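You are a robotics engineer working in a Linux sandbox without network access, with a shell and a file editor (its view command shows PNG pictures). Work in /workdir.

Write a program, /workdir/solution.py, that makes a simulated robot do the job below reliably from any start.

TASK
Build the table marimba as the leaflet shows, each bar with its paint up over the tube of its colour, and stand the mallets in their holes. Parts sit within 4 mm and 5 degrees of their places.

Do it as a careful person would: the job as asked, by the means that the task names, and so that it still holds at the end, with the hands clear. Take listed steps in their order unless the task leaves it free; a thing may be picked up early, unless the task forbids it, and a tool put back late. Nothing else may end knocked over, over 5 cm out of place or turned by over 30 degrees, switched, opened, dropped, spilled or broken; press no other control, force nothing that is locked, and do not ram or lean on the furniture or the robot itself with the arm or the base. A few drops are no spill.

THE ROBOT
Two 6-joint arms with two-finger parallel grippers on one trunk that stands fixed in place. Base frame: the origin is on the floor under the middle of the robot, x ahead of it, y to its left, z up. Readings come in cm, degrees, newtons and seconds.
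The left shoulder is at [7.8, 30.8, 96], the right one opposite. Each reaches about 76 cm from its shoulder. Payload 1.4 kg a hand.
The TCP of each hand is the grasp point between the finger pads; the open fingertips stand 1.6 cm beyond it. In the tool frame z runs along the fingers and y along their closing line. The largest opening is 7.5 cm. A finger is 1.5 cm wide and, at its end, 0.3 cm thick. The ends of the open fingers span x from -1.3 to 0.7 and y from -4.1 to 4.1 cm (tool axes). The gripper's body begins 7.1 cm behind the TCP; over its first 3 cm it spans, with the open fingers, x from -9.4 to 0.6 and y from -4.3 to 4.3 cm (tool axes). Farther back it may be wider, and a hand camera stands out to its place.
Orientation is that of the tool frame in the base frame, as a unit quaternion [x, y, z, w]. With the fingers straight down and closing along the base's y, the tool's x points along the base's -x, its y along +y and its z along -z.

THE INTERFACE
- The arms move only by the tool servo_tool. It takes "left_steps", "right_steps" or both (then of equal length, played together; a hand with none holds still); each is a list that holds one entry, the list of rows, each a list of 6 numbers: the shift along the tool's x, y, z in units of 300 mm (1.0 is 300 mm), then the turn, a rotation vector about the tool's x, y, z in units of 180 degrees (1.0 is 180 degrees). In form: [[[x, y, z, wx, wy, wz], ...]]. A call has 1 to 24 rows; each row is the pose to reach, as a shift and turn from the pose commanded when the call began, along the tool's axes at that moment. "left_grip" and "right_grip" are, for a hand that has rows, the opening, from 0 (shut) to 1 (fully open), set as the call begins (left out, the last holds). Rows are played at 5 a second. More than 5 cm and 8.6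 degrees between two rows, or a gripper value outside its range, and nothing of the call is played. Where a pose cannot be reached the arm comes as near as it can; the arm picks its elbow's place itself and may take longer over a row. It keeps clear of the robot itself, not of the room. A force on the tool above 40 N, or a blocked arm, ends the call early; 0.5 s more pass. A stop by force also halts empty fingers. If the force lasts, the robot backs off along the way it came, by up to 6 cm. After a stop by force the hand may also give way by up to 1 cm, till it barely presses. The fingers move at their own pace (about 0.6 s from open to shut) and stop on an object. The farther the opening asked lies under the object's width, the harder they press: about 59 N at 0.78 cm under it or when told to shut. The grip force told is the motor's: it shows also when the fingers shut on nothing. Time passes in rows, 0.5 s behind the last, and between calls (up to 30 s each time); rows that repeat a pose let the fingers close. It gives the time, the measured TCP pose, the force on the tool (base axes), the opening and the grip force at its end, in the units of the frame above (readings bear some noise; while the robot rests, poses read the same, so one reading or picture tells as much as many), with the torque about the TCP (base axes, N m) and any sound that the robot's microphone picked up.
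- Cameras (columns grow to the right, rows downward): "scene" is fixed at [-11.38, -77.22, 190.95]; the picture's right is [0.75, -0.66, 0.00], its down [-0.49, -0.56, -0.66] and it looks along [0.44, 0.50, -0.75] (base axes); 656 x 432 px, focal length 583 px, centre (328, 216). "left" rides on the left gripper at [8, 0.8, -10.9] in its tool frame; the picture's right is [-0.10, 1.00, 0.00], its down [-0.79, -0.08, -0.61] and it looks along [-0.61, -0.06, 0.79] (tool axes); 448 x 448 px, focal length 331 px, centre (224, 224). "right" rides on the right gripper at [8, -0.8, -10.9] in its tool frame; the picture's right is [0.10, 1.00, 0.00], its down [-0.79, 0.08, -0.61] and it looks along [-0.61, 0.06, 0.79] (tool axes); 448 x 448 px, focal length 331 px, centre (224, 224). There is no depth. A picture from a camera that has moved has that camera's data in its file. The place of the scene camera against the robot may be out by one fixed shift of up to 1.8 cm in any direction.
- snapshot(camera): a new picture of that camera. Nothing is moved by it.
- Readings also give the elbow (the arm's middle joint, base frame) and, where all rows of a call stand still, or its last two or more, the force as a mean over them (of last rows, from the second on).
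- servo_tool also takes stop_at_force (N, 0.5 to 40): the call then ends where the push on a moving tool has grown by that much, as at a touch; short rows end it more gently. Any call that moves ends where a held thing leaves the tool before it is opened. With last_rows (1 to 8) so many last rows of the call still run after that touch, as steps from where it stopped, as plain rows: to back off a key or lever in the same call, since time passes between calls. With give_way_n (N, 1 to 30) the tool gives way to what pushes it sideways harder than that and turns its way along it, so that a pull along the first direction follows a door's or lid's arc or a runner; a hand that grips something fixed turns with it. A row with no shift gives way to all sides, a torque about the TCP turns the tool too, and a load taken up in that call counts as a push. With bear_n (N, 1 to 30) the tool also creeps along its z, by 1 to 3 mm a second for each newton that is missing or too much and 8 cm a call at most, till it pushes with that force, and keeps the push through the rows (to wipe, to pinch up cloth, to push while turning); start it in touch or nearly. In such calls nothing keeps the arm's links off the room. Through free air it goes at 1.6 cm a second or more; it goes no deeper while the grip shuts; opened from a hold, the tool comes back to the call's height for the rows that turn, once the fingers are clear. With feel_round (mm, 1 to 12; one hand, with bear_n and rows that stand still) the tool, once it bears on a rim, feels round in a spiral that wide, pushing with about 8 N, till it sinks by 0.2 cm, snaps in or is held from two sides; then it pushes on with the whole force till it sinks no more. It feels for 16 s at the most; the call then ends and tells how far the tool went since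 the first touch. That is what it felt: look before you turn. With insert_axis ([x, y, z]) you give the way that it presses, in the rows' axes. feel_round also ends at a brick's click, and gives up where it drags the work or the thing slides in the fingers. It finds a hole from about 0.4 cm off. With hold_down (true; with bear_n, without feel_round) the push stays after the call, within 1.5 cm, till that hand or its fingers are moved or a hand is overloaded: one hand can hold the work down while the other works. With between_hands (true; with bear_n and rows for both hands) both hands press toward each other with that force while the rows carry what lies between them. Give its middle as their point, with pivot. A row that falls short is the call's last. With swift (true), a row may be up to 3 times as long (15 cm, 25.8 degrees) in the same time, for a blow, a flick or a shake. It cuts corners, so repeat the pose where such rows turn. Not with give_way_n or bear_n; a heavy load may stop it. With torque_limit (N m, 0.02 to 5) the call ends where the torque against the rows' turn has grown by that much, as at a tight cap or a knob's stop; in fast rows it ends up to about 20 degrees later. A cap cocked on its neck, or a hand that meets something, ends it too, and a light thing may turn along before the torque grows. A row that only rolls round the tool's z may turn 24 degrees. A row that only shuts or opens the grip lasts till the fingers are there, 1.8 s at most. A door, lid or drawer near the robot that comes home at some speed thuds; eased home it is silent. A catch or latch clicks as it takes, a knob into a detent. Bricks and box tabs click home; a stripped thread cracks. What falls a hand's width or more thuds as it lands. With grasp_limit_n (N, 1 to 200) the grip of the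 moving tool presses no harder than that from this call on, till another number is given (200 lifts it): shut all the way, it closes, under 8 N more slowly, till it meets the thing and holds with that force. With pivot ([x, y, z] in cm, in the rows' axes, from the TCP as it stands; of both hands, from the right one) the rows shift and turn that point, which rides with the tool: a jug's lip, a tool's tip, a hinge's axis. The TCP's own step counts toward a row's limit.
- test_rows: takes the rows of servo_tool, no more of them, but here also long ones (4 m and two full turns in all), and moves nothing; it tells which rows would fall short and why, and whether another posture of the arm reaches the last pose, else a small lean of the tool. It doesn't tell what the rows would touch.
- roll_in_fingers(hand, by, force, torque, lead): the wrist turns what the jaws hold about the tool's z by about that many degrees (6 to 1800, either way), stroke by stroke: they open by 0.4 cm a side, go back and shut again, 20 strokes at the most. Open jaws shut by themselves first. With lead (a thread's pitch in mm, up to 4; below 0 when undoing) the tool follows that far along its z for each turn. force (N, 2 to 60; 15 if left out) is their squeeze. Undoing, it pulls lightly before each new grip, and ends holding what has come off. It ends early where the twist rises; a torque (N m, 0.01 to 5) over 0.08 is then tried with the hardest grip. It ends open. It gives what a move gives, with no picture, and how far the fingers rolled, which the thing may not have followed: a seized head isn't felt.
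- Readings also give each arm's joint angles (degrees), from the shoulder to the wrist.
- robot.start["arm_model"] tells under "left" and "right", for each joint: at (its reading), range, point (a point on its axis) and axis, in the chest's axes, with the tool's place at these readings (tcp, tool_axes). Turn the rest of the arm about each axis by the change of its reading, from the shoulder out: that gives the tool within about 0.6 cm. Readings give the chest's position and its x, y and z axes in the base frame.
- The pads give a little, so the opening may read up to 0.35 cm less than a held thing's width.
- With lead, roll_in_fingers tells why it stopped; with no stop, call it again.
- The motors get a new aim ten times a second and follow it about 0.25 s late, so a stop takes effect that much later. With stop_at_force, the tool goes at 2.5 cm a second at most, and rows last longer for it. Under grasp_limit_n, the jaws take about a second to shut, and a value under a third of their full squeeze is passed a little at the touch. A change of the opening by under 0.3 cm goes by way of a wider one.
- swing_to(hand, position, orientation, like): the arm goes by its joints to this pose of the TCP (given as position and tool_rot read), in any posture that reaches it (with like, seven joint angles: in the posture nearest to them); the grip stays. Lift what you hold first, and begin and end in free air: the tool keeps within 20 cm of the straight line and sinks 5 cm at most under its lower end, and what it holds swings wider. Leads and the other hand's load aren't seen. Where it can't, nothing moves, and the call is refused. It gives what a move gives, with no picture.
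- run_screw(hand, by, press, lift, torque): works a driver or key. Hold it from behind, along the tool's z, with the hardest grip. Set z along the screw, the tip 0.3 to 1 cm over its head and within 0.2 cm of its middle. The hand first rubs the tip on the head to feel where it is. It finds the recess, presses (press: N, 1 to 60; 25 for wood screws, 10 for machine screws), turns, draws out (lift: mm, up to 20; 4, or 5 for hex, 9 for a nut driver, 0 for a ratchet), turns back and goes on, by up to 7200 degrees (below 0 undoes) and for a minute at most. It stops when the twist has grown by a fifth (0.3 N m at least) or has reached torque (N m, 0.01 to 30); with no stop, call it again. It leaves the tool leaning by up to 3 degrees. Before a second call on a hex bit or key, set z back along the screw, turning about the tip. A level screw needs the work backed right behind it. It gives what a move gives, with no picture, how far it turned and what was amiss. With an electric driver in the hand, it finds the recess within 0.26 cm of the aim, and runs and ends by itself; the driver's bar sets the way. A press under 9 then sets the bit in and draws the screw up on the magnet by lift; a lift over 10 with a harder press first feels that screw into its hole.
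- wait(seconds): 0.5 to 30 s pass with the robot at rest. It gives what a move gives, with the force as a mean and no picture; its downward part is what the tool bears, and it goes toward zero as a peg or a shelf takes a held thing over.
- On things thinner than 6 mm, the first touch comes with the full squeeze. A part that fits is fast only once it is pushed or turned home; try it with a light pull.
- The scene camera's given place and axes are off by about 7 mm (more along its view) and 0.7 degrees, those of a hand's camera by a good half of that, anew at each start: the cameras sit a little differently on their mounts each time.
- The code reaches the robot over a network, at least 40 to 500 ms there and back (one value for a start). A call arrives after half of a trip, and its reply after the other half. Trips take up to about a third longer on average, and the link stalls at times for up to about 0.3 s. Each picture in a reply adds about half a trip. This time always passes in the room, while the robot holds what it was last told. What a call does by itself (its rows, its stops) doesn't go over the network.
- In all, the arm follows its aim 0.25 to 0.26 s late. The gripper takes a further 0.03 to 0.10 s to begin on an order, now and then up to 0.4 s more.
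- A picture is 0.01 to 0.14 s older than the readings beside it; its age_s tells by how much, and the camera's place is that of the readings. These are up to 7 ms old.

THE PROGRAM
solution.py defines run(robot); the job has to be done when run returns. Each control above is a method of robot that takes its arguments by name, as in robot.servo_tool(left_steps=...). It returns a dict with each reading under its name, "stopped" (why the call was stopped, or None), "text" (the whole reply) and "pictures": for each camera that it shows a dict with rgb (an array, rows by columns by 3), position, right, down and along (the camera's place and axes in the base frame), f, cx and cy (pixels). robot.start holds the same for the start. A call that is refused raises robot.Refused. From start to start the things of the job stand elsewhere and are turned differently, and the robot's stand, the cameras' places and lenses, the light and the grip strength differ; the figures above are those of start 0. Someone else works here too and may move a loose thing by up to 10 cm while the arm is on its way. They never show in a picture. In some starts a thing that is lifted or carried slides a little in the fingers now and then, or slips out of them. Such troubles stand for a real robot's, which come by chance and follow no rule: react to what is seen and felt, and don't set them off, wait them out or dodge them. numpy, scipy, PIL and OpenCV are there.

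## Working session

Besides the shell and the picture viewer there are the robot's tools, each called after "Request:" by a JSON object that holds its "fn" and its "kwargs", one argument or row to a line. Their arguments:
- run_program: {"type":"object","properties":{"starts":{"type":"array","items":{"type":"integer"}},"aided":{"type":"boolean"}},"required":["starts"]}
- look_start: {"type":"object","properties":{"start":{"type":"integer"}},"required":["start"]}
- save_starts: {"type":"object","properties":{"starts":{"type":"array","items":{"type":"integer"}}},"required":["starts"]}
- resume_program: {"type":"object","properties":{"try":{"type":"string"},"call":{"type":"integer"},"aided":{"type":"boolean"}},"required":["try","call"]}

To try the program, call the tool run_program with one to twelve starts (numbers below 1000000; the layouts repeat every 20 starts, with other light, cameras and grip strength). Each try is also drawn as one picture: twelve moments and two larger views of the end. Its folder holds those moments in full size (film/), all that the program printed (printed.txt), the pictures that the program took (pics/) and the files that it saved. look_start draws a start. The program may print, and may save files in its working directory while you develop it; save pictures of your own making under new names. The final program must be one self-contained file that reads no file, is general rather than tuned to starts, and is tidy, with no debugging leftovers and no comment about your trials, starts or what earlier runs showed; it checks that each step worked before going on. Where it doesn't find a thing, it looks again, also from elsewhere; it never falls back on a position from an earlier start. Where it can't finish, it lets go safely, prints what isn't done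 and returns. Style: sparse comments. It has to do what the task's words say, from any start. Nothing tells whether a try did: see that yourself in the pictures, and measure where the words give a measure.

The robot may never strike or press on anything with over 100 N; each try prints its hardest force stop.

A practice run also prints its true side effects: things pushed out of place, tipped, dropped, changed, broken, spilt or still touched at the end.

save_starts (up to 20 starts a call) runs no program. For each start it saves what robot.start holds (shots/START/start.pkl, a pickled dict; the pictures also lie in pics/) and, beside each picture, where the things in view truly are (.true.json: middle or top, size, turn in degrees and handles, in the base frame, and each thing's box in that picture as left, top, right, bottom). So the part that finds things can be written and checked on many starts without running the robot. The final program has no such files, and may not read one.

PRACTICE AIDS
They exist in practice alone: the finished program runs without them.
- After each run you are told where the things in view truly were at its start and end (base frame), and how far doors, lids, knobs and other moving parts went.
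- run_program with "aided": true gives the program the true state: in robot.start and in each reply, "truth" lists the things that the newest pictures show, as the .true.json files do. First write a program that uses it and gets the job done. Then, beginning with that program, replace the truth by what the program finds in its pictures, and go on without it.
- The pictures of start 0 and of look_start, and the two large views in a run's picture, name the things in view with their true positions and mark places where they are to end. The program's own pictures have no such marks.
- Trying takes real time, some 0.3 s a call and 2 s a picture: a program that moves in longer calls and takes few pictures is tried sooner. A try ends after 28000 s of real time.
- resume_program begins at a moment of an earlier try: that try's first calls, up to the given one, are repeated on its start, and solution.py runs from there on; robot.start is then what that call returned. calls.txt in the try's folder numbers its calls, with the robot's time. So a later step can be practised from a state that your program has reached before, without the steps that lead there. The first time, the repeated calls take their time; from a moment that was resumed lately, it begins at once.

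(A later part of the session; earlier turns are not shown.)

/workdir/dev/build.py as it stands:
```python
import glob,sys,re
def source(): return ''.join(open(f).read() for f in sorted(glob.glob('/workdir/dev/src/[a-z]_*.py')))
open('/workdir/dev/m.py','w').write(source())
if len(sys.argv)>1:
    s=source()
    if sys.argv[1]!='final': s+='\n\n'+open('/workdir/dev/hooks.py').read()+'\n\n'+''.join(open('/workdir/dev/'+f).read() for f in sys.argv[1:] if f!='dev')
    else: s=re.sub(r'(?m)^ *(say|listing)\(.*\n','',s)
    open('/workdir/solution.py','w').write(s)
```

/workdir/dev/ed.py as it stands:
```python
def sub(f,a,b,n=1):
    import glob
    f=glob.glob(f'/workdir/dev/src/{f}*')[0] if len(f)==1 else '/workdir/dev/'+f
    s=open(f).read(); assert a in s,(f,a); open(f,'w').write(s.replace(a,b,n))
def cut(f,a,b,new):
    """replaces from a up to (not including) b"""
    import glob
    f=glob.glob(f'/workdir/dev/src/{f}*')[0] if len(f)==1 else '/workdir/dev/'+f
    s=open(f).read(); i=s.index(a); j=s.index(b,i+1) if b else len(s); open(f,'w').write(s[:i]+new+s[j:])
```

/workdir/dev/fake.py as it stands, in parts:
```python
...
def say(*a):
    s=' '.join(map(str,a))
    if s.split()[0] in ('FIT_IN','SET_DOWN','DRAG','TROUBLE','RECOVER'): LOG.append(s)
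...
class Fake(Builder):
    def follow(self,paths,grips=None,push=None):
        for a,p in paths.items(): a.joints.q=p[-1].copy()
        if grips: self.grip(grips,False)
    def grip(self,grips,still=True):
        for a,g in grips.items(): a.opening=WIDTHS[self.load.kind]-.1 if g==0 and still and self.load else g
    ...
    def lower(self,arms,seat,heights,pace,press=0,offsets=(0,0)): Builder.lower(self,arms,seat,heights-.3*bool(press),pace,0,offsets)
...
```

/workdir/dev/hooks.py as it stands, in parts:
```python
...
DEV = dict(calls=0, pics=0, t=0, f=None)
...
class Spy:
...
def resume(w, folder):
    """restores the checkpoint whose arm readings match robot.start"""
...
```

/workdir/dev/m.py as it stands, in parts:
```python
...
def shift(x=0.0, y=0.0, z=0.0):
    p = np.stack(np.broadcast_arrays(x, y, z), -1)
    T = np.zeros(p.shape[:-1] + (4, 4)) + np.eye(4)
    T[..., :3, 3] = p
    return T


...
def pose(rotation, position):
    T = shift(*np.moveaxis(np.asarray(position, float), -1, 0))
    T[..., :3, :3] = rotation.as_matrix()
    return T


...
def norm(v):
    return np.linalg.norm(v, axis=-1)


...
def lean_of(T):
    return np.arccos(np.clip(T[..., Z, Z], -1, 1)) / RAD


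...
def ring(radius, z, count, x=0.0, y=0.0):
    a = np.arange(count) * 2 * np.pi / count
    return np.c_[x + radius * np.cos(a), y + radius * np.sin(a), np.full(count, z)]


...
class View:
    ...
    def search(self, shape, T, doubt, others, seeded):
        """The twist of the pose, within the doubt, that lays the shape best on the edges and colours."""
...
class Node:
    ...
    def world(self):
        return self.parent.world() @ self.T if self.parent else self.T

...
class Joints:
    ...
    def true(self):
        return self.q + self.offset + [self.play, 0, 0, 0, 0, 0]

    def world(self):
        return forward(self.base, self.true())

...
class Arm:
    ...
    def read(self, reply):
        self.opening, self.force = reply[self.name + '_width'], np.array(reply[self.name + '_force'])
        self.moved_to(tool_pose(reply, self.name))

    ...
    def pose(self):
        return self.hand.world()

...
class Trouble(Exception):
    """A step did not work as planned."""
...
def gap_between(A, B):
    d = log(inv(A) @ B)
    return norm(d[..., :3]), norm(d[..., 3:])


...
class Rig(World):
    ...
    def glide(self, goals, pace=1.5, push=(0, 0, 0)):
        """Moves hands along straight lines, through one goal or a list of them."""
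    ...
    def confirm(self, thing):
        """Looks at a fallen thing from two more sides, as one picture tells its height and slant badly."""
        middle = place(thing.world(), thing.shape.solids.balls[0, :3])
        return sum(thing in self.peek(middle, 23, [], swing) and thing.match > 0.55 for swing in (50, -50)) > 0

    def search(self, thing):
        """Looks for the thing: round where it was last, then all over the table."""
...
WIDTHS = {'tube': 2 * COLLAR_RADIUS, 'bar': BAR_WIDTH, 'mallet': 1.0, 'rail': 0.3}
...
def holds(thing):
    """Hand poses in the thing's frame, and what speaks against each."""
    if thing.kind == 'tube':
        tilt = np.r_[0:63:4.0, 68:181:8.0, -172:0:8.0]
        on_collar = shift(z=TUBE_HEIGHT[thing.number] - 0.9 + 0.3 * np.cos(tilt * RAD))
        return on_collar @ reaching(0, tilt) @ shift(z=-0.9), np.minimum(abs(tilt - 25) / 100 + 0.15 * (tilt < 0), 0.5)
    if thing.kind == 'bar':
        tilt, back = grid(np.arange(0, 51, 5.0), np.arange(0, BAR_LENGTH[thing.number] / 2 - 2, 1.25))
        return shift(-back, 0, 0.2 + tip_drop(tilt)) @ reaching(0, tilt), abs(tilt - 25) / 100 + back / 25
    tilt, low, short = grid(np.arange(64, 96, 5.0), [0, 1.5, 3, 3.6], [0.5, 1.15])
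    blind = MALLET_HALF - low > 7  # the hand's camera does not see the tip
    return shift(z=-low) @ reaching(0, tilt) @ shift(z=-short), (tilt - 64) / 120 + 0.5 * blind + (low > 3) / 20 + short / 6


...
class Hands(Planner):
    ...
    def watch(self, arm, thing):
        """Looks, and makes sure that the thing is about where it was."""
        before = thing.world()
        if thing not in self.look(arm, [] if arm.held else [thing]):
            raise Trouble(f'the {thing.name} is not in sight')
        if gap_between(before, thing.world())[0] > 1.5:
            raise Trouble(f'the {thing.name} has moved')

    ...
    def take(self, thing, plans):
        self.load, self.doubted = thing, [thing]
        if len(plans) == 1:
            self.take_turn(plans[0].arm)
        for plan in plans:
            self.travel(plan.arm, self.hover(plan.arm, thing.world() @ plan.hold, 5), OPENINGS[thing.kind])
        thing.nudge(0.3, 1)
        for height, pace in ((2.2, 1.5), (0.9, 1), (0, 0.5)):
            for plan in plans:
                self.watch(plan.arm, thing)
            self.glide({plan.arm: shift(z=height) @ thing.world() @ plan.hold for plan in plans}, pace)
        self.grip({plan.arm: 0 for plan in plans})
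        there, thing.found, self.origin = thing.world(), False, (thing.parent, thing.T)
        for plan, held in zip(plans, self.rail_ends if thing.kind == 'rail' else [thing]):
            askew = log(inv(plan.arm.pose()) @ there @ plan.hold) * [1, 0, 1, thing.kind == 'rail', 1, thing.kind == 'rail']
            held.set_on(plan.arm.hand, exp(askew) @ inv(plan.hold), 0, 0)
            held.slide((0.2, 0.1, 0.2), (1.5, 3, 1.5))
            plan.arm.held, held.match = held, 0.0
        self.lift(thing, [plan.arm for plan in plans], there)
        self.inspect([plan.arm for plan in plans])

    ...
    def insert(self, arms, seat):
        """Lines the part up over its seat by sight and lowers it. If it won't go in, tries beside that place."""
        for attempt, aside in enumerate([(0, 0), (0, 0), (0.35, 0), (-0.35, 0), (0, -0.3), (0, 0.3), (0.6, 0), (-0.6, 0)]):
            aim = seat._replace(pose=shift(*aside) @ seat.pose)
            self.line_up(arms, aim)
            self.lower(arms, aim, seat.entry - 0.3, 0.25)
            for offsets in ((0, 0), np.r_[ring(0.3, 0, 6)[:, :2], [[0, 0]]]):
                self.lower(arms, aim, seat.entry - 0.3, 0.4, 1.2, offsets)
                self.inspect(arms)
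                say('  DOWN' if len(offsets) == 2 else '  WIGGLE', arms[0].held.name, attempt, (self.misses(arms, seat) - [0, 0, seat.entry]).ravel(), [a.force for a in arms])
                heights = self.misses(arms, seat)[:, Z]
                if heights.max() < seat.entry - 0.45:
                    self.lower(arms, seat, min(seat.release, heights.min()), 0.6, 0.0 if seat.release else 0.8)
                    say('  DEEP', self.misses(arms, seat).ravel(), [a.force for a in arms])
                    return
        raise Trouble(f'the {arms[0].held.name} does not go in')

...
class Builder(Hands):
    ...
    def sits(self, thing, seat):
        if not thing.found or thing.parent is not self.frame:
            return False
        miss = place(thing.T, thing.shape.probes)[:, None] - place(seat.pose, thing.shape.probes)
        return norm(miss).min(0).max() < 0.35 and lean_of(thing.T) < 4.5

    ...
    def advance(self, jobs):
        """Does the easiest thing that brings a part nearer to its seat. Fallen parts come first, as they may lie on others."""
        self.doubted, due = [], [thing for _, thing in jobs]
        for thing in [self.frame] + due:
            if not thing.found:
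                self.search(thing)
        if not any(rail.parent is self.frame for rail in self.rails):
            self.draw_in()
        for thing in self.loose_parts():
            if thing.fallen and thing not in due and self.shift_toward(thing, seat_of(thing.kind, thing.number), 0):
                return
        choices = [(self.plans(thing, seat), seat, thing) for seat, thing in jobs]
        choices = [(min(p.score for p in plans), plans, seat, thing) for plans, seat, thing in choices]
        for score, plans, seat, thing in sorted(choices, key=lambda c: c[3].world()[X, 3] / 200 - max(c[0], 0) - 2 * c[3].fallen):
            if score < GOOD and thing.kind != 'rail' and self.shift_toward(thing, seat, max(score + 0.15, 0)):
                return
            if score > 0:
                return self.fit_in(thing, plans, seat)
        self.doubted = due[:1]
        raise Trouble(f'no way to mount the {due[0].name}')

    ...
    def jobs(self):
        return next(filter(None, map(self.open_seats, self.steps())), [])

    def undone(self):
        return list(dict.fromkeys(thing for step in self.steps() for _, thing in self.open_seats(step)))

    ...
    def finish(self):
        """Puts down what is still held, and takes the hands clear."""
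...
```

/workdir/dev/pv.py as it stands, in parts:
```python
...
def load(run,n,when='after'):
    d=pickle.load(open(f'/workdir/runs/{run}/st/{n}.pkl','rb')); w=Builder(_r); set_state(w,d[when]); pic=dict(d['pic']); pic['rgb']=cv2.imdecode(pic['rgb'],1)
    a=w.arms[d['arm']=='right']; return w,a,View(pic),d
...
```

```bash
cd /workdir/dev; cat > x_slip.py <<'E'
LIMIT = None
def run(robot):
    spy = Spy(robot); spy.start = dict(robot.start)
    w = Builder(spy); resume(w, '/workdir/runs/021_start6')
    if LIMIT:
        for a in w.arms: robot.servo_tool(**{a.name + '_steps': [[[0] * 6]]}, grasp_limit_n=LIMIT)
    try: w.advance(w.jobs())
    except Trouble as e:
        print(e, w.arms[1].pose()[:3, 3])
        for k in range(3):
            r = robot.snapshot(camera='scene')
            print(r['t'] if 't' in r else '', [t for t in r.get('truth', []) if 'white-rimmed' in str(t)])
            robot.wait(seconds=0.5)
E
python build.py x_slip.py; sed -n '118,136p' ../runs/021_start6/calls.txt | cut -c1-150
```

```text
118 218.9 s snapshot
119 221.6 s servo_tool
120 223.4 s servo_tool
121 225.5 s servo_tool
122 226.0 s snapshot
123 231.6 s servo_tool
124 232.1 s snapshot
125 234.6 s servo_tool
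126 235.1 s snapshot
127 237.3 s servo_tool
128 237.8 s snapshot
129 240.2 s servo_tool
130 242.0 s servo_tool
131 244.1 s servo_tool
132 244.5 s snapshot
133 249.1 s servo_tool
134 251.0 s servo_tool
135 252.9 s servo_tool
136 254.9 s servo_tool
```

Request:
{"fn": "resume_program", "kwargs": {
  "try": "021_start6",
  "call": 122,
  "aided": true
}}

```text
start 6: the program ran to its end; ended at 274 s after 27 calls; force stops 0; side effects: none; picture: runs/022_start6/film.png
truly, at the start (base frame, cm): marimba frame middle [61.5, -2.1, 80.5], turned -87.0 degrees; pin rail middle [43.1, -0.7, 76.2], turned -90.0 degrees; marimba mallet middle [38.6, 11.7, 76.6], turned -2.0 degrees; pin rail middle [49.1, 1.2, 76.2], turned -91.0 degrees; marimba mallet middle [37.8, -13.7, 76.6], turned 7.0 degrees; red-rimmed bamboo tube middle [44.0, 36.4, 78.2], turned -90.0 degrees; red-tipped marimba bar middle [63.3, 34.8, 74.9], turned 2.0 degrees; orange-rimmed bamboo tube middle [42.0, 25.3, 77.8], turned -90.0 degrees; orange-tipped marimba bar middle [71.5, -35.8, 74.9], turned 2.0 degrees; yellow-rimmed bamboo tube middle [44.0, -38.4, 77.4], turned -90.0 degrees; yellow-tipped marimba bar middle [51.0, 36.2, 74.9], turned -4.0 degrees; green-rimmed bamboo tube middle [42.3, 45.4, 77.2], turned -71.0 degrees; green-tipped marimba bar middle [69.4, 32.1, 74.9], turned 0.0 degrees; teal-rimmed bamboo tube middle [44.0, -27.2, 76.9], turned -90.0 degrees; teal-tipped marimba bar middle [50.7, -35.2, 74.9], turned 8.0 degrees; blue-rimmed bamboo tube middle [43.0, 30.8, 76.6], turned -87.0 degrees
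truly, at the end (base frame, cm): marimba frame middle [61.5, -2.1, 80.5], turned -87.0 degrees; pin rail middle [43.1, -0.7, 76.2], turned -90.0 degrees; marimba mallet middle [38.6, 11.7, 76.6], turned -2.0 degrees; pin rail middle [49.1, 1.2, 76.2], turned -91.0 degrees; red-rimmed bamboo tube middle [60.7, 13.3, 81.3], turned -118.0 degrees; red-tipped marimba bar middle [63.3, 34.8, 74.9], turned 2.0 degrees; orange-rimmed bamboo tube middle [60.9, 8.9, 81.7], turned -144.0 degrees; orange-tipped marimba bar middle [71.5, -35.8, 74.9], turned 2.0 degrees; yellow-rimmed bamboo tube middle [61.2, 4.4, 82.1], turned -32.0 degrees; yellow-tipped marimba bar middle [51.0, 36.2, 74.9], turned -4.0 degrees; green-rimmed bamboo tube middle [61.4, 0.0, 82.3], turned -120.0 degrees; green-tipped marimba bar middle [69.4, 32.1, 74.9], turned 0.0 degrees; teal-rimmed bamboo tube middle [44.0, -27.2, 76.9], turned -90.0 degrees; teal-tipped marimba bar middle [50.7, -35.2, 74.9], turned 8.0 degrees; blue-rimmed bamboo tube middle [43.0, 30.8, 76.6], turned -87.0 degrees; purple-rimmed bamboo tube middle [43.5, -49.8, 76.4], turned -67.0 degrees
```

```bash
cd /workdir/runs/022_start6; cat printed.txt; grep -vE "PIC" log.txt | cut -c1-170 | tail -22
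```

```text
[122 t=0] FIT_IN white tube at [ 38.22 -32.69  74.22] right score 1.13 tilt 32 hold [-0.41  0.24  4.04] goal [ 62.15 -16.7   81.12] yaw 44
[123 t=231] mv right n=16 to [ 37.83 -32.64  83.42] err [ 0.03 -0.14 -0.06] dq [-0.14  0.43 -0.5   0.53 -0.18  0.09] last [ 0.    2.38  1.66 -4.04 -0.   -0.  ] F [0.4 0.6
[125 t=234] mv right n=3 to [ 37.79 -32.6   80.44] err [-0.16  0.1  -0.17] dq [ 0.27  0.27 -0.07  0.36 -0.33 -0.43] last [ 0.18  1.86  0.6  -2.39 -0.13 -0.05] F [-0.5 -0.
[127 t=237] mv right n=3 to [ 37.79 -32.6   79.15] err [-0.1  -0.02 -0.16] dq [ 0.11  0.45 -0.43  0.72 -0.24  0.19] last [-0.07  0.84  0.23 -1.2   0.08  0.06] F [ 0.  -0.
[129 t=240] mv right n=3 to [ 37.79 -32.6   78.26] err [-0.22 -0.09 -0.06] dq [-0.25 -0.09  0.14  0.34  0.14  0.16] last [ 0.01  0.54  0.24 -0.98  0.08 -0.08] F [-0.6  0.
[131 t=244] mv right n=4 to [ 37.53 -32.67  80.13] err [ 0.42 -0.01  0.49] dq [-0.06 -0.7  -0.23 -0.15  0.13 -0.23] last [-0.   -0.88 -0.3   1.19  0.    0.  ] F [ 0.6  0.
[133 t=249] mv right n=16 to [ 61.4  -16.86  89.33] err [0.15 0.31 1.38] dq [ 0.25 -1.19 -0.45  0.21  0.1   0.13] last [ 0.   -0.17  3.47 -3.3  -0.   -0.  ] F [ 1.8 -0.3 
[135 t=252] mv right n=6 to [ 61.43 -16.91  88.58] err [-0.02  0.06 -0.11] dq [ 0.09 -0.25  0.75 -0.68 -0.1  -0.05] last [-0.05  0.16  0.25 -0.3   0.03 -0.02] F [-0.1  0.
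[136 t=252]   hover 1.0 [-0.03 -0.05  3.52]
[137 t=255] mv right n=2 to [ 61.42 -16.91  88.22] err [-0.08 -0.06 -0.37] dq [-0.06  0.14  0.47 -0.31  0.   -0.16] last [-0.01  0.16  0.09 -0.21  0.07 -0.04] F [ 0.1  0.
[138 t=255]   hover 0.65 [-0.16 -0.14  2.82]
[139 t=257] mv right n=2 to [ 61.41 -16.92  88.02] err [ 0.03 -0.01 -0.24] dq [-0.01  0.69 -0.87  0.6   0.01  0.18] last [ 0.05  0.18 -0.46  0.22  0.03  0.06] F [-2.9 -0.
[140 t=257]   hover 0.45 [-0.05 -0.04  2.75]
[141 t=260] mv right n=4 to [ 61.41 -16.92  87.27] err [0.02 0.2  0.28] dq [ 0.17 -0.57  0.61 -0.63  0.06 -0.03] last [ 0.   -0.03  0.34 -0.37  0.01 -0.04] F [2.5 1.2 0.6
[142 t=262] mv right n=2 to [ 61.41 -16.92  87.27] err [ 0.01  0.04 -0.01] dq [ 0.1   0.08 -0.13  0.07 -0.3  -0.24] last [-0.09  0.29 -0.32  0.33 -0.03  0.01] F [-2.3  0.
[143 t=262]   DOWN white tube 0 [-0.06  0.   -0.24] [array([-2.3,  0. ,  0.1])]
[144 t=267] mv right n=14 to [ 61.41 -16.92  87.27] err [ 0.01  0.09 -0.35] dq [ 0.08 -0.    0.87 -1.05  0.03  0.06] last [ 0.15 -0.17  0.32 -0.15 -0.08 -0.13] F [ 1.1 -0
[145 t=267]   WIGGLE white tube 0 [-0.07  0.01 -0.73] [array([ 1.1, -0.3, -1.5])]
[146 t=269] mv right n=2 to [ 61.41 -16.92  86.65] err [0.09 0.04 0.05] dq [ 0.04  0.14 -0.33  0.07 -0.05  0.06] last [-0.02  0.2  -0.17  0.02  0.01 -0.06] F [-1.7 -1.1  
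[146 t=269]   DEEP [0.1  0.03 1.66] [array([-1.7, -1.1,  0.3])]
[148 t=273] mv right n=3 to [ 60.21 -17.17  89.23] err [0.04 0.11 0.17] dq [ 0.08 -0.13 -0.09 -0.02  0.05 -0.09] last [-0.01 -1.35  0.72  0.63  0.01  0.01] F [ 1.6  0.2 -
[149 t=273] RESULT white tube [-0.03  0.01  0.    0.23 -0.04  0.  ]
```

```bash
cd /workdir/dev; cp -r src bak/src_021; cat > e_.py <<'E'
from ed import *
sub('i', """        return norm(miss).min(0).max() < 0.35 and lean_of(thing.T) < 4.5""",
"""        miss[..., Z] = np.maximum(miss[..., Z], -miss[..., Z] / 3)  # a part cannot sink in too far
        return norm(miss / [0.6, 0.6, 0.35]).min(0).max() < 1 and lean_of(thing.T) < 4.5""")
sub('i', """        for thing in [self.frame] + due:
            if not thing.found:
                self.search(thing)
""", """        for thing in [self.frame] + due:
            if not thing.found:
                self.search(thing)
            elif thing.parent is self.frame and not thing.fallen:
                thing.fallen = True
                return self.confirm(thing)
""")
sub('h', """            for offsets in ((0, 0), np.r_[ring(0.3, 0, 6)[:, :2], [[0, 0]]]):
                self.lower(arms, aim, seat.entry - 0.3, 0.4, 1.2, offsets)""",
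"""            for depth, offsets in ((0.4, (0, 0)), (0.6, np.r_[ring(0.3, 0, 6)[:, :2], [[0, 0]]])):
                self.lower(arms, aim, seat.entry - depth, 0.4, 1.2, offsets)""")
sub('h', """(tilt - 64) / 120 + 0.5 * blind + (low > 3) / 20 + short / 6""", """(tilt - 64) / 120 + 0.45 * blind + (low > 3) / 20 + 0.3 * (short > 1)""")
sub('h', """        for height, pace in ((2.2, 1.5), (0.9, 1), (0, 0.5)):
            for plan in plans:
                self.watch(plan.arm, thing)
            self.glide({plan.arm: shift(z=height) @ thing.world() @ plan.hold for plan in plans}, pace)
""", """        for height, pace in ((2.2, 1.5), (0.9, 1), (0, 0.5)):
            for plan in plans:
                self.watch(plan.arm, thing)
            goals = {plan.arm: shift(z=height) @ thing.world() @ plan.hold for plan in plans}
            self.glide(goals, pace)
        if thing.kind == 'mallet':
            self.glide(goals, push=(0, 0, -1))  # the fingertips must get well past the middle of the thin shaft
        elif max(gap_between(arm.pose(), goal)[0] for arm, goal in goals.items()) > 0.35:
            self.glide(goals)
""")
E
python e_.py; cat > x_drop.py <<'E'
import random as _rn, re as _re
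START = int(_re.search(r'start(\d+)', _os.getcwd()).group(1)); _R = _rn.Random(START * 7 + SEED)
DROPPED, SKIP = [], []
def _truth(w, name):
    r = w.robot.r.snapshot(camera='scene'); DEV['calls'] += 1
    key = name.split()[0] + ('-rimmed' if 'tube' in name else '-tipped') if ' ' in name else name
    say('TRUTH', [t for t in r.get('truth', []) if key in str(t.get('name', t))])
_carry = Hands.carry
def _c(w, arms, goal):
    thing = w.load; kinds, p = MODE(START)
    if thing in DROPPED or thing.kind not in kinds or _R.random() > p: return _carry(w, arms, goal)
    DROPPED.append(thing); follow = w.follow
    def cut(paths, grips=None, **o):
        del w.follow
        n = len(next(iter(paths.values()))); k = _R.randint(min(3, n - 1), n - 1)
        w.follow({a: q[:k] for a, q in paths.items()})
        say('DROP', thing.name, k, n, arms[0].held.world()[:3, 3])
        w.follow({a: q[k:k + 3] for a, q in paths.items()}, {a: WIDTHS[thing.kind] + 1.5 for a in paths})
        w.grip({a: 0 for a in paths}); _truth(w, thing.name)
        raise Trouble('dropped on purpose')
    w.follow = cut
    try: return _carry(w, arms, goal)
    finally: w.__dict__.pop('follow', None)
Hands.carry = _c
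_steps = Builder.steps
def _s(w):
    last = {'tube': 2, 'rail': 4, 'bar': 6, 'mallet': 7}[MODE(START)[0][-1]]
    return [[(s, [t for t in ts if t not in SKIP]) for s, ts in step] for step in _steps(w)[:last]]
Builder.steps = _s
Builder.look_over = lambda w: None
_work = Builder.work
def _w(w):
    for _ in range(4):
        try: return _work(w)
        except Trouble as e:
            bad = [t for t in DROPPED if t not in SKIP and t in w.undone()]
            say('GIVEUP', [t.name for t in bad], e)
            if not bad or bad[-1].kind == 'rail': raise
            SKIP.append(bad[-1]); bad[-1].fallen = False; w.doubted = []
            if any(a.held for a in w.arms): w.finish()
Builder.work = _w
E
cat > x_m1.py <<'E'
SEED = 1
def MODE(k): return (('tube',), 1.0) if k < 17 else (('bar', 'mallet'), 0.7)
E
python build.py x_m1.py x_drop.py; python - <<'E'
import json; d=json.load(open('/workdir/shots/0/pics/000_scene.true.json')) if 0 else None
import glob; f=glob.glob('/workdir/shots/0/**/*.true.json',recursive=True)[0]; print(open(f).read()[:400])
E
python fake.py 2 10 | cut -c1-250
```

```text
{"time_s": 0.0, "things": [{"name": "marimba frame", "centre": [63.3, -0.7, 80.5], "size": [42.0, 15.3, 12.4], "yaw": -99.0, "tilt": 0, "foot_top_z": [74.3, 86.7], "box": [309, 124, 418, 269]}, {"name": "pin rail", "centre": [44.7, -1.2, 76.2], "size": [42.6, 1.4, 3.9], "yaw": -94.0, "tilt": 0, "foot_top_z": [74.3, 78.2], "box": [263, 205, 352, 300]}, {"name": "marimba mallet", "centre": [38.4, 13
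2 44s ok +yel.9 >pur.4 ~red +red.0 >whi.4 ~blu >blu.7 ~ora >ora.3 +ora.4 ~gre +gre.4 +whi.9 +blu.9 +tea.3 >pur.4 +pur.4 +mal.8 >mal.5 +mal.6
10 49s ok +yel.9 >pur.6 ~red +red.9 >whi.8 ~blu >blu.4 ~ora >ora.4 +ora.4 ~gre +gre.4 +whi.9 +pur.3 >blu.3 +blu.4 >tea.4 +tea.4 +mal.8 +mal.5
```

Request:
{"fn": "run_program", "kwargs": {
  "starts": [8,9,11,12,14,15,17,18,19,20],
  "aided": true
}}

```text
start 8: the program ran to its end; ended at 1570 s after 670 calls; force stops 0; side effects: none; picture: runs/023_start8/film.png
truly, at the start (base frame, cm): marimba frame middle [57.8, 11.9, 80.5], turned -92.0 degrees; pin rail middle [41.1, 14.2, 76.2], turned -90.0 degrees; marimba mallet middle [33.8, 24.9, 76.6], turned 10.0 degrees; pin rail middle [44.9, 14.7, 76.2], turned -91.0 degrees; marimba mallet middle [34.1, 1.4, 76.6], turned 8.0 degrees; red-rimmed bamboo tube middle [39.7, 52.4, 78.2], turned -91.0 degrees; red-tipped marimba bar middle [59.2, 50.8, 74.9], turned 0.0 degrees; orange-rimmed bamboo tube middle [36.3, 38.6, 77.8], turned -77.0 degrees; orange-tipped marimba bar middle [76.4, -19.7, 74.9], turned 0.0 degrees; yellow-rimmed bamboo tube middle [37.1, -23.4, 77.4], turned -84.0 degrees; yellow-tipped marimba bar middle [46.3, 50.5, 74.9], turned 5.0 degrees; green-rimmed bamboo tube middle [38.4, 63.1, 77.2], turned -119.0 degrees; green-tipped marimba bar middle [67.0, 52.4, 74.9], turned -12.0 degrees; teal-rimmed bamboo tube middle [34.1, -11.8, 76.9], turned -91.0 degrees; teal-tipped marimba bar middle [45.7, -20.2, 74.9], turned 8.0 degrees; blue-rimmed bamboo tube middle [34.7, 46.2, 76.6], turned -109.0 degrees
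truly, at the end (base frame, cm): marimba frame middle [57.8, 11.9, 80.5], turned -92.0 degrees; pin rail middle [41.1, 14.2, 76.2], turned -90.0 degrees; marimba mallet middle [33.8, 24.9, 76.6], turned 10.0 degrees; pin rail middle [44.9, 14.7, 76.2], turned -91.0 degrees; marimba mallet middle [34.1, 1.4, 76.6], turned 8.0 degrees; red-rimmed bamboo tube middle [58.5, 27.3, 81.3], turned -41.0 degrees; red-tipped marimba bar middle [59.2, 50.8, 74.9], turned 0.0 degrees; orange-rimmed bamboo tube middle [58.2, 22.9, 81.7], turned -112.0 degrees; orange-tipped marimba bar middle [76.4, -19.7, 74.9], turned 0.0 degrees; yellow-rimmed bamboo tube middle [53.9, 12.9, 85.2], turned -169.0 degrees; yellow-tipped marimba bar middle [46.3, 50.5, 74.9], turned 5.0 degrees; green-rimmed bamboo tube middle [57.8, 14.1, 82.3], turned 172.0 degrees; green-tipped marimba bar middle [67.0, 52.4, 74.9], turned -12.0 degrees; teal-rimmed bamboo tube middle [49.1, -3.2, 76.6], turned -106.0 degrees; teal-tipped marimba bar middle [45.7, -20.2, 74.9], turned 8.0 degrees; blue-rimmed bamboo tube middle [57.5, 5.3, 82.9], turned -149.0 degrees
The marimba is built.

start 9: the program ran to its end; ended at 1456 s after 748 calls; force stops 0; side effects: marimba tube purple on the floor; picture: runs/023_start9/film.png
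truly, at the start (base frame, cm): marimba frame middle [63.4, 0.3, 80.5], turned -93.0 degrees; pin rail middle [44.4, -0.5, 76.2], turned -88.0 degrees; marimba mallet middle [38.1, 16.0, 76.6], turned 4.0 degrees; pin rail middle [51.2, -2.5, 76.2], turned -91.0 degrees; marimba mallet middle [37.2, -17.6, 76.6], turned 0.0 degrees; red-rimmed bamboo tube middle [44.8, 40.2, 78.2], turned -94.0 degrees; red-tipped marimba bar middle [63.1, 37.0, 74.9], turned -1.0 degrees; orange-rimmed bamboo tube middle [44.2, 24.8, 77.8], turned -100.0 degrees; orange-tipped marimba bar middle [77.5, -32.2, 74.9], turned 27.0 degrees; yellow-rimmed bamboo tube middle [44.1, -38.3, 77.4], turned -93.0 degrees; yellow-tipped marimba bar middle [51.3, 35.9, 74.9], turned 5.0 degrees; green-rimmed bamboo tube middle [43.2, 48.7, 77.2], turned -76.0 degrees; green-tipped marimba bar middle [71.1, 33.2, 74.9], turned -2.0 degrees; teal-rimmed bamboo tube middle [45.7, -27.1, 76.9], turned -93.0 degrees; teal-tipped marimba bar middle [50.2, -38.9, 74.9], turned -1.0 degrees; blue-rimmed bamboo tube middle [37.7, 32.1, 76.6], turned -69.0 degrees
truly, at the end (base frame, cm): marimba frame middle [63.3, 0.3, 80.5], turned -93.0 degrees; pin rail middle [44.4, -0.5, 76.2], turned -88.0 degrees; marimba mallet middle [38.1, 16.0, 76.6], turned 4.0 degrees; pin rail middle [51.2, -2.5, 76.2], turned -91.0 degrees; marimba mallet middle [37.2, -17.6, 76.6], turned 0.0 degrees; red-rimmed bamboo tube middle [64.3, 15.6, 81.3], turned -56.0 degrees; red-tipped marimba bar middle [63.1, 37.0, 74.9], turned -1.0 degrees; orange-rimmed bamboo tube middle [64.0, 11.3, 81.7], turned 89.0 degrees; orange-tipped marimba bar middle [77.5, -32.2, 74.9], turned 27.0 degrees; yellow-rimmed bamboo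 tube middle [63.7, 6.9, 82.1], turned -54.0 degrees; yellow-tipped marimba bar middle [51.3, 35.9, 74.9], turned 4.0 degrees; green-rimmed bamboo tube middle [73.7, 2.6, 76.1], turned -127.0 degrees; green-tipped marimba bar middle [71.1, 33.2, 74.9], turned -2.0 degrees; teal-rimmed bamboo tube middle [63.2, -1.9, 82.6], turned -66.0 degrees; teal-tipped marimba bar middle [50.2, -38.9, 74.9], turned -1.0 degrees; blue-rimmed bamboo tube middle [63.0, -6.3, 82.9], turned 103.0 degrees
The marimba is built.

start 11: the program ran to its end; ended at 1729 s after 803 calls; force stops 0; side effects: none; picture: runs/023_start11/film.png
truly, at the start (base frame, cm): marimba frame middle [64.4, -2.2, 80.5], turned -104.0 degrees; pin rail middle [43.9, -0.9, 76.2], turned -88.0 degrees; marimba mallet middle [37.8, 17.4, 76.6], turned 0.0 degrees; pin rail middle [49.2, -1.0, 76.2], turned -90.0 degrees; marimba mallet middle [36.9, -11.0, 76.6], turned 0.0 degrees; red-rimmed bamboo tube middle [44.0, 36.4, 78.2], turned -90.0 degrees; red-tipped marimba bar middle [63.8, 36.8, 74.9], turned -3.0 degrees; orange-rimmed bamboo tube middle [45.0, 24.6, 77.8], turned -93.0 degrees; orange-tipped marimba bar middle [72.1, -36.4, 74.9], turned 13.0 degrees; yellow-rimmed bamboo tube middle [44.0, -38.4, 77.4], turned -90.0 degrees; yellow-tipped marimba bar middle [51.4, 32.6, 74.9], turned 5.0 degrees; green-rimmed bamboo tube middle [37.3, 45.1, 77.2], turned -100.0 degrees; green-tipped marimba bar middle [72.3, 36.0, 74.9], turned -20.0 degrees; teal-rimmed bamboo tube middle [38.1, -27.3, 76.9], turned -91.0 degrees; teal-tipped marimba bar middle [50.1, -37.0, 74.9], turned -6.0 degrees; blue-rimmed bamboo tube middle [36.9, 34.9, 76.6], turned -92.0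 degrees
truly, at the end (base frame, cm): marimba frame middle [62.1, -1.4, 80.5], turned -97.0 degrees; pin rail middle [43.9, -0.9, 76.2], turned -87.0 degrees; marimba mallet middle [37.8, 17.4, 76.6], turned 0.0 degrees; pin rail middle [49.2, -1.0, 76.2], turned -90.0 degrees; marimba mallet middle [35.5, -11.2, 76.6], turned -15.0 degrees; red-rimmed bamboo tube middle [63.9, 13.8, 81.3], turned -141.0 degrees; red-tipped marimba bar middle [63.8, 36.8, 74.9], turned -3.0 degrees; orange-rimmed bamboo tube middle [63.4, 9.5, 81.7], turned 24.0 degrees; orange-tipped marimba bar middle [72.1, -36.4, 74.9], turned 13.0 degrees; yellow-rimmed bamboo tube middle [62.9, 5.1, 82.1], turned -41.0 degrees; yellow-tipped marimba bar middle [51.4, 32.6, 74.9], turned 5.0 degrees; green-rimmed bamboo tube middle [62.4, 0.7, 82.3], turned 2.0 degrees; green-tipped marimba bar middle [72.3, 36.0, 74.9], turned -20.0 degrees; teal-rimmed bamboo tube middle [61.8, -3.7, 82.6], turned -47.0 degrees; teal-tipped marimba bar middle [50.1, -37.0, 74.9], turned -6.0 degrees; blue-rimmed bamboo tube middle [56.7, 15.0, 76.1], turned -4.0 degrees
The marimba is built.

start 12: the program ran to its end; ended at 2122 s after 1089 calls; force stops 1, the hardest at 40 N; side effects: none; picture: runs/023_start12/film.png
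truly, at the start (base frame, cm): marimba frame middle [63.3, -3.6, 80.5], turned -97.0 degrees; pin rail middle [44.3, -0.7, 76.2], turned -92.0 degrees; marimba mallet middle [39.2, 11.5, 76.6], turned -2.0 degrees; pin rail middle [50.6, 2.0, 76.2], turned -89.0 degrees; marimba mallet middle [39.4, -11.6, 76.6], turned 2.0 degrees; red-rimmed bamboo tube middle [45.0, 32.8, 78.2], turned -97.0 degrees; red-tipped marimba bar middle [63.9, 35.9, 74.9], turned 0.0 degrees; orange-rimmed bamboo tube middle [41.5, 24.8, 77.8], turned -91.0 degrees; orange-tipped marimba bar middle [76.2, -36.2, 74.9], turned -10.0 degrees; yellow-rimmed bamboo tube middle [44.0, -38.4, 77.4], turned -90.0 degrees; yellow-tipped marimba bar middle [50.5, 34.6, 74.9], turned 0.0 degrees; green-rimmed bamboo tube middle [38.5, 44.4, 77.2], turned -79.0 degrees; green-tipped marimba bar middle [72.2, 36.5, 74.9], turned 4.0 degrees; teal-rimmed bamboo tube middle [46.7, -26.2, 76.9], turned -105.0 degrees; teal-tipped marimba bar middle [51.1, -39.0, 74.9], turned -8.0 degrees; blue-rimmed bamboo tube middle [38.4, 35.4, 76.6], turned -86.0 degrees
truly, at the end (base frame, cm): marimba frame middle [63.3, -3.6, 80.5], turned -97.0 degrees; pin rail middle [44.3, -0.7, 76.2], turned -92.0 degrees; marimba mallet middle [39.2, 11.5, 76.6], turned -2.0 degrees; pin rail middle [50.6, 2.0, 76.2], turned -89.0 degrees; marimba mallet middle [39.4, -11.6, 76.6], turned 2.0 degrees; red-rimmed bamboo tube middle [65.1, 11.7, 81.3], turned -63.0 degrees; red-tipped marimba bar middle [63.9, 35.9, 74.9], turned 0.0 degrees; orange-rimmed bamboo tube middle [64.6, 7.3, 81.7], turned -109.0 degrees; orange-tipped marimba bar middle [76.2, -36.2, 74.9], turned -10.0 degrees; yellow-rimmed bamboo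 tube middle [55.5, -25.6, 76.1], turned -85.0 degrees; yellow-tipped marimba bar middle [50.5, 34.6, 74.9], turned 0.0 degrees; green-rimmed bamboo tube middle [67.9, 32.3, 77.2], turned 49.0 degrees; green-tipped marimba bar middle [72.2, 36.5, 74.9], turned 4.0 degrees; teal-rimmed bamboo tube middle [84.3, -11.2, 76.4], turned 93.0 degrees; teal-tipped marimba bar middle [51.1, -39.0, 74.9], turned -8.0 degrees; blue-rimmed bamboo tube middle [62.4, -10.1, 82.9], turned 145.0 degrees
The marimba is built.

start 14: the program ran to its end; ended at 1841 s after 847 calls; force stops 0; side effects: marimba tube blue on the floor; picture: runs/023_start14/film.png
truly, at the start (base frame, cm): marimba frame middle [66.0, -1.8, 80.5], turned -104.0 degrees; pin rail middle [43.5, 0.3, 76.2], turned -89.0 degrees; marimba mallet middle [37.6, 15.7, 76.6], turned 1.0 degrees; pin rail middle [50.1, 1.7, 76.2], turned -91.0 degrees; marimba mallet middle [37.1, -5.6, 76.6], turned 4.0 degrees; red-rimmed bamboo tube middle [44.0, 36.4, 78.2], turned -90.0 degrees; red-tipped marimba bar middle [65.0, 36.5, 74.9], turned 0.0 degrees; orange-rimmed bamboo tube middle [44.3, 25.3, 77.8], turned -90.0 degrees; orange-tipped marimba bar middle [73.6, -35.9, 74.9], turned -12.0 degrees; yellow-rimmed bamboo tube middle [44.0, -38.4, 77.4], turned -90.0 degrees; yellow-tipped marimba bar middle [50.8, 36.4, 74.9], turned 5.0 degrees; green-rimmed bamboo tube middle [41.7, 47.0, 77.2], turned -105.0 degrees; green-tipped marimba bar middle [77.4, 36.3, 74.9], turned 5.0 degrees; teal-rimmed bamboo tube middle [40.8, -25.4, 76.9], turned -75.0 degrees; teal-tipped marimba bar middle [49.8, -33.9, 74.9], turned 1.0 degrees; blue-rimmed bamboo tube middle [38.4, 34.3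, 76.6], turned -96.0 degrees
truly, at the end (base frame, cm): marimba frame middle [63.1, -0.7, 80.5], turned -95.0 degrees; pin rail middle [43.5, 0.3, 76.2], turned -89.0 degrees; marimba mallet middle [37.6, 15.7, 76.6], turned 1.0 degrees; pin rail middle [50.1, 1.7, 76.2], turned -91.0 degrees; marimba mallet middle [37.1, -5.6, 76.6], turned 4.0 degrees; red-rimmed bamboo tube middle [64.5, 14.6, 81.3], turned -176.0 degrees; red-tipped marimba bar middle [65.0, 36.5, 74.9], turned 0.0 degrees; orange-rimmed bamboo tube middle [64.1, 10.2, 81.7], turned -135.0 degrees; orange-tipped marimba bar middle [73.6, -35.9, 74.9], turned -12.0 degrees; yellow-rimmed bamboo tube middle [63.6, 5.9, 82.1], turned -48.0 degrees; yellow-tipped marimba bar middle [50.8, 36.5, 74.9], turned 5.0 degrees; green-rimmed bamboo tube middle [57.6, 33.9, 78.4], turned -124.0 degrees; green-tipped marimba bar middle [77.4, 36.3, 74.9], turned 5.0 degrees; teal-rimmed bamboo tube middle [71.3, 4.7, 76.0], turned -171.0 degrees; teal-tipped marimba bar middle [49.8, -33.9, 74.9], turned 1.0 degrees; blue-rimmed bamboo tube middle [-41.9, 47.9, 2.1], turned -83.0 degrees
The marimba is built.

start 15: the program ran to its end; ended at 1195 s after 638 calls; force stops 0; side effects: none; picture: runs/023_start15/film.png
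truly, at the start (base frame, cm): marimba frame middle [66.4, 0.2, 80.5], turned -85.0 degrees; pin rail middle [44.4, -0.8, 76.2], turned -86.0 degrees; marimba mallet middle [38.0, 12.4, 76.6], turned 0.0 degrees; pin rail middle [52.3, -3.6, 76.2], turned -92.0 degrees; marimba mallet middle [38.4, -17.7, 76.6], turned -1.0 degrees; red-rimmed bamboo tube middle [44.0, 36.4, 78.2], turned -90.0 degrees; red-tipped marimba bar middle [64.0, 34.7, 74.9], turned -6.0 degrees; orange-rimmed bamboo tube middle [44.0, 25.2, 77.8], turned -90.0 degrees; orange-tipped marimba bar middle [73.9, -33.3, 74.9], turned -27.0 degrees; yellow-rimmed bamboo tube middle [43.9, -38.2, 77.4], turned -90.0 degrees; yellow-tipped marimba bar middle [50.4, 33.8, 74.9], turned 6.0 degrees; green-rimmed bamboo tube middle [47.9, 48.1, 77.2], turned -117.0 degrees; green-tipped marimba bar middle [72.7, 32.8, 74.9], turned 2.0 degrees; teal-rimmed bamboo tube middle [45.4, -26.6, 76.9], turned -92.0 degrees; teal-tipped marimba bar middle [50.8, -39.6, 74.9], turned 6.0 degrees; blue-rimmed bamboo tube middle [37.6, 29.4, 76.6], turned -94.0 degrees
truly, at the end (base frame, cm): marimba frame middle [66.4, 0.2, 80.5], turned -85.0 degrees; pin rail middle [44.4, -0.8, 76.2], turned -86.0 degrees; marimba mallet middle [38.0, 12.4, 76.6], turned 0.0 degrees; pin rail middle [52.3, -3.6, 76.2], turned -92.0 degrees; marimba mallet middle [38.4, -17.7, 76.6], turned -1.0 degrees; red-rimmed bamboo tube middle [65.0, 15.6, 81.3], turned 1.0 degrees; red-tipped marimba bar middle [64.0, 34.7, 74.9], turned -6.0 degrees; orange-rimmed bamboo tube middle [65.4, 11.2, 81.7], turned 103.0 degrees; orange-tipped marimba bar middle [73.9, -33.3, 74.9], turned -27.0 degrees; yellow-rimmed bamboo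 tube middle [64.2, -22.8, 76.1], turned 89.0 degrees; yellow-tipped marimba bar middle [50.4, 33.8, 74.9], turned 6.0 degrees; green-rimmed bamboo tube middle [65.4, 51.4, 76.1], turned -84.0 degrees; green-tipped marimba bar middle [72.7, 32.8, 74.9], turned 2.0 degrees; teal-rimmed bamboo tube middle [66.6, -1.9, 82.6], turned -169.0 degrees; teal-tipped marimba bar middle [50.8, -39.6, 74.9], turned 6.0 degrees; blue-rimmed bamboo tube middle [67.0, -6.3, 82.9], turned 163.0 degrees
The marimba is built.

start 17: the program ran to its end; ended at 1768 s after 1056 calls; force stops 0; side effects: marimba mallet2 on the floor; picture: runs/023_start17/film.png
truly, at the start (base frame, cm): marimba frame middle [63.4, 1.8, 80.5], turned -83.0 degrees; pin rail middle [43.5, 3.1, 76.2], turned -91.0 degrees; marimba mallet middle [38.0, 13.7, 76.6], turned 9.0 degrees; pin rail middle [49.4, 6.3, 76.2], turned -90.0 degrees; marimba mallet middle [37.2, -7.1, 76.6], turned -5.0 degrees; red-rimmed bamboo tube middle [37.7, 29.2, 78.2], turned -117.0 degrees; red-tipped marimba bar middle [64.2, 39.1, 74.9], turned -7.0 degrees; orange-rimmed bamboo tube middle [44.0, 30.2, 77.8], turned -90.0 degrees; orange-tipped marimba bar middle [72.8, -33.4, 74.9], turned 10.0 degrees; yellow-rimmed bamboo tube middle [43.5, -33.5, 77.4], turned -88.0 degrees; yellow-tipped marimba bar middle [50.3, 39.6, 74.9], turned 1.0 degrees; green-rimmed bamboo tube middle [41.7, 48.9, 77.2], turned -65.0 degrees; green-tipped marimba bar middle [72.9, 36.8, 74.9], turned 1.0 degrees; teal-rimmed bamboo tube middle [42.5, -22.0, 76.9], turned -88.0 degrees; teal-tipped marimba bar middle [50.9, -29.7, 74.9], turned 6.0 degrees; blue-rimmed bamboo tube middle [42.2, 39.4, 76.6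], turned -88.0 degrees
truly, at the end (base frame, cm): marimba frame middle [63.4, 1.8, 80.5], turned -83.0 degrees; pin rail middle [67.8, 2.3, 87.4], turned -86.0 degrees; marimba mallet middle [61.1, 21.6, 90.9], turned -179.0 degrees; pin rail middle [59.0, 1.2, 87.4], turned -80.0 degrees; marimba mallet middle [33.3, 0.4, 1.2], turned 170.0 degrees; red-tipped marimba bar middle [61.6, 17.1, 88.0], turned -83.0 degrees; orange-rimmed bamboo tube middle [62.1, 12.7, 81.7], turned -138.0 degrees; orange-tipped marimba bar middle [62.0, 12.7, 88.0], turned 97.0 degrees; yellow-tipped marimba bar middle [62.6, 8.2, 88.0], turned -83.0 degrees; green-rimmed bamboo tube middle [63.1, 3.9, 82.3], turned -114.0 degrees; green-tipped marimba bar middle [63.0, 4.0, 88.0], turned 97.0 degrees; teal-tipped marimba bar middle [63.6, -0.6, 88.0], turned 97.0 degrees; blue-tipped marimba bar middle [64.1, -4.7, 88.0], turned -83.0 degrees; purple-tipped marimba bar middle [64.7, -9.3, 88.0], turned 97.0 degrees; white-tipped marimba bar middle [65.2, -13.7, 88.0], turned 97.0 degrees; mallet rest middle [38.0, 13.8, 75.5], turned -82.0 degrees
Stopped: the mallet is nowhere to be seen
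Not in place: mallet

start 18: the program ran to its end; ended at 383 s after 223 calls; force stops 0; side effects: none; picture: runs/023_start18/film.png
truly, at the start (base frame, cm): marimba frame middle [62.2, -3.0, 80.5], turned -86.0 degrees; pin rail middle [46.0, -2.1, 76.2], turned -90.0 degrees; marimba mallet middle [39.1, 9.0, 76.6], turned 11.0 degrees; pin rail middle [49.2, -1.0, 76.2], turned -90.0 degrees; marimba mallet middle [38.8, -13.9, 76.6], turned -7.0 degrees; red-rimmed bamboo tube middle [44.3, 36.5, 78.2], turned -86.0 degrees; red-tipped marimba bar middle [63.2, 35.5, 74.9], turned 3.0 degrees; orange-rimmed bamboo tube middle [43.2, 24.0, 77.8], turned -97.0 degrees; orange-tipped marimba bar middle [69.9, -40.8, 74.9], turned 2.0 degrees; yellow-rimmed bamboo tube middle [44.0, -38.4, 77.4], turned -90.0 degrees; yellow-tipped marimba bar middle [50.3, 35.9, 74.9], turned 0.0 degrees; green-rimmed bamboo tube middle [42.7, 45.0, 77.2], turned -117.0 degrees; green-tipped marimba bar middle [72.5, 35.6, 74.9], turned 0.0 degrees; teal-rimmed bamboo tube middle [48.6, -27.8, 76.9], turned -101.0 degrees; teal-tipped marimba bar middle [51.2, -40.1, 74.9], turned 2.0 degrees; blue-rimmed bamboo tube middle [36.9, 28.7, 76.6], turned -86.0 degrees
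truly, at the end (base frame, cm): marimba frame middle [62.2, -3.0, 80.5], turned -86.0 degrees; pin rail middle [46.0, -2.1, 76.2], turned -90.0 degrees; marimba mallet middle [39.1, 9.0, 76.6], turned 11.0 degrees; pin rail middle [49.2, -1.0, 76.2], turned -90.0 degrees; marimba mallet middle [38.8, -13.9, 76.6], turned -7.0 degrees; red-rimmed bamboo tube middle [61.0, 12.3, 81.3], turned -115.0 degrees; red-tipped marimba bar middle [63.2, 35.5, 74.9], turned 3.0 degrees; orange-rimmed bamboo tube middle [61.4, 8.0, 81.7], turned -129.0 degrees; orange-tipped marimba bar middle [69.9, -40.8, 74.9], turned 2.0 degrees; yellow-rimmed bamboo tube middle [44.0, -38.4, 77.4], turned -90.0 degrees; yellow-tipped marimba bar middle [50.3, 35.9, 74.9], turned 0.0 degrees; green-rimmed bamboo tube middle [43.8, 54.3, 76.1], turned -101.0 degrees; green-tipped marimba bar middle [72.5, 35.6, 74.9], turned 0.0 degrees; teal-rimmed bamboo tube middle [48.6, -27.8, 76.9], turned -101.0 degrees; teal-tipped marimba bar middle [51.2, -40.1, 74.9], turned 2.0 degrees; blue-tipped marimba bar middle [63.3, -37.4, 74.9], turned 3.0 degrees
Stopped: the green tube is nowhere to be seen
Not in place: yellow tube, green tube, teal tube, blue tube, purple tube, white tube, rail, rail, red bar, orange bar, yellow bar, green bar, teal bar, blue bar, purple bar, white bar, mallet, mallet

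start 19: the program ran to its end; ended at 959 s after 626 calls; force stops 0; side effects: none; picture: runs/023_start19/film.png
truly, at the start (base frame, cm): marimba frame middle [61.2, 0.8, 80.5], turned -85.0 degrees; pin rail middle [44.6, -2.0, 76.2], turned -91.0 degrees; marimba mallet middle [37.3, 14.6, 76.6], turned -7.0 degrees; pin rail middle [49.2, -1.0, 76.2], turned -90.0 degrees; marimba mallet middle [38.6, -9.4, 76.6], turned 9.0 degrees; red-rimmed bamboo tube middle [42.2, 36.4, 78.2], turned -93.0 degrees; red-tipped marimba bar middle [64.3, 35.5, 74.9], turned 6.0 degrees; orange-rimmed bamboo tube middle [44.1, 24.4, 77.8], turned -88.0 degrees; orange-tipped marimba bar middle [71.9, -39.3, 74.9], turned -7.0 degrees; yellow-rimmed bamboo tube middle [44.0, -38.4, 77.4], turned -90.0 degrees; yellow-tipped marimba bar middle [51.3, 34.8, 74.9], turned 0.0 degrees; green-rimmed bamboo tube middle [39.4, 47.2, 77.2], turned -87.0 degrees; green-tipped marimba bar middle [77.3, 26.0, 74.9], turned 15.0 degrees; teal-rimmed bamboo tube middle [39.4, -25.0, 76.9], turned -102.0 degrees; teal-tipped marimba bar middle [50.1, -39.1, 74.9], turned -2.0 degrees; blue-rimmed bamboo tube middle [38.6, 30.3, 76.6], turned -85.0 degrees
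truly, at the end (base frame, cm): marimba frame middle [61.2, 0.8, 80.5], turned -85.0 degrees; pin rail middle [65.6, 1.1, 87.4], turned -88.0 degrees; marimba mallet middle [37.3, 14.6, 76.6], turned -7.0 degrees; pin rail middle [56.7, 0.4, 87.4], turned -82.0 degrees; marimba mallet middle [37.8, -9.8, 76.6], turned 16.0 degrees; red-tipped marimba bar middle [59.8, 16.3, 88.0], turned 95.0 degrees; orange-tipped marimba bar middle [60.3, 11.8, 88.0], turned -85.0 degrees; yellow-rimmed bamboo tube middle [60.6, 7.3, 82.1], turned -32.0 degrees; yellow-tipped marimba bar middle [60.5, 7.2, 88.0], turned 95.0 degrees; green-rimmed bamboo tube middle [61.0, 2.9, 82.3], turned -141.0 degrees; green-tipped marimba bar middle [72.3, 22.8, 74.9], turned 61.0 degrees; teal-rimmed bamboo tube middle [61.4, -1.4, 82.6], turned -95.0 degrees; teal-tipped marimba bar middle [50.1, -39.1, 74.9], turned -2.0 degrees; blue-rimmed bamboo tube middle [61.7, -5.8, 82.9], turned -95.0 degrees; blue-tipped marimba bar middle [43.2, -37.8, 74.9], turned -180.0 degrees; purple-rimmed bamboo tube middle [62.1, -10.2, 83.1], turned -41.0 degrees
Stopped: no way to mount the green bar
Not in place: green bar, teal bar, blue bar, purple bar, white bar, mallet, mallet

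start 20: the program ran to its end; ended at 1716 s after 973 calls; force stops 0; side effects: none; picture: runs/023_start20/film.png
truly, at the start (base frame, cm): marimba frame middle [63.3, -0.7, 80.5], turned -99.0 degrees; pin rail middle [44.7, -1.2, 76.2], turned -94.0 degrees; marimba mallet middle [38.4, 13.9, 76.6], turned -3.0 degrees; pin rail middle [49.2, -1.0, 76.2], turned -90.0 degrees; marimba mallet middle [37.8, -10.4, 76.6], turned -5.0 degrees; red-rimmed bamboo tube middle [45.0, 32.7, 78.2], turned -89.0 degrees; red-tipped marimba bar middle [64.4, 35.8, 74.9], turned 2.0 degrees; orange-rimmed bamboo tube middle [44.0, 25.2, 77.8], turned -90.0 degrees; orange-tipped marimba bar middle [72.7, -38.0, 74.9], turned 9.0 degrees; yellow-rimmed bamboo tube middle [44.0, -38.4, 77.4], turned -90.0 degrees; yellow-tipped marimba bar middle [50.6, 35.3, 74.9], turned 1.0 degrees; green-rimmed bamboo tube middle [42.5, 48.1, 77.2], turned -69.0 degrees; green-tipped marimba bar middle [72.1, 34.0, 74.9], turned -10.0 degrees; teal-rimmed bamboo tube middle [38.6, -26.9, 76.9], turned -80.0 degrees; teal-tipped marimba bar middle [50.4, -34.3, 74.9], turned 3.0 degrees; blue-rimmed bamboo tube middle [39.2, 30.8, 76.6], turned -90.0 degrees
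truly, at the end (base frame, cm): marimba frame middle [63.3, -0.7, 80.5], turned -99.0 degrees; pin rail middle [67.7, -1.4, 87.4], turned -102.0 degrees; marimba mallet middle [38.4, 13.9, 76.6], turned -3.0 degrees; pin rail middle [58.9, 0.1, 87.4], turned -97.0 degrees; marimba mallet middle [36.0, -8.9, 76.6], turned 158.0 degrees; red-rimmed bamboo tube middle [65.8, 14.4, 81.3], turned -141.0 degrees; red-tipped marimba bar middle [64.9, 11.6, 89.0], turned 80.0 degrees; orange-rimmed bamboo tube middle [65.1, 10.2, 81.7], turned -105.0 degrees; orange-tipped marimba bar middle [44.7, -14.0, 74.9], turned -65.0 degrees; yellow-tipped marimba bar middle [64.3, 5.9, 88.0], turned -99.0 degrees; green-tipped marimba bar middle [63.5, 1.5, 88.0], turned -99.0 degrees; teal-rimmed bamboo tube middle [62.9, -2.9, 82.6], turned -71.0 degrees; teal-tipped marimba bar middle [50.4, -34.3, 74.9], turned 3.0 degrees; blue-rimmed bamboo tube middle [62.1, -7.2, 82.9], turned -116.0 degrees; blue-tipped marimba bar middle [46.9, -47.1, 74.9], turned 90.0 degrees; purple-rimmed bamboo tube middle [61.4, -11.5, 83.1], turned -26.0 degrees
Not in place: teal bar, purple bar, mallet, mallet
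```

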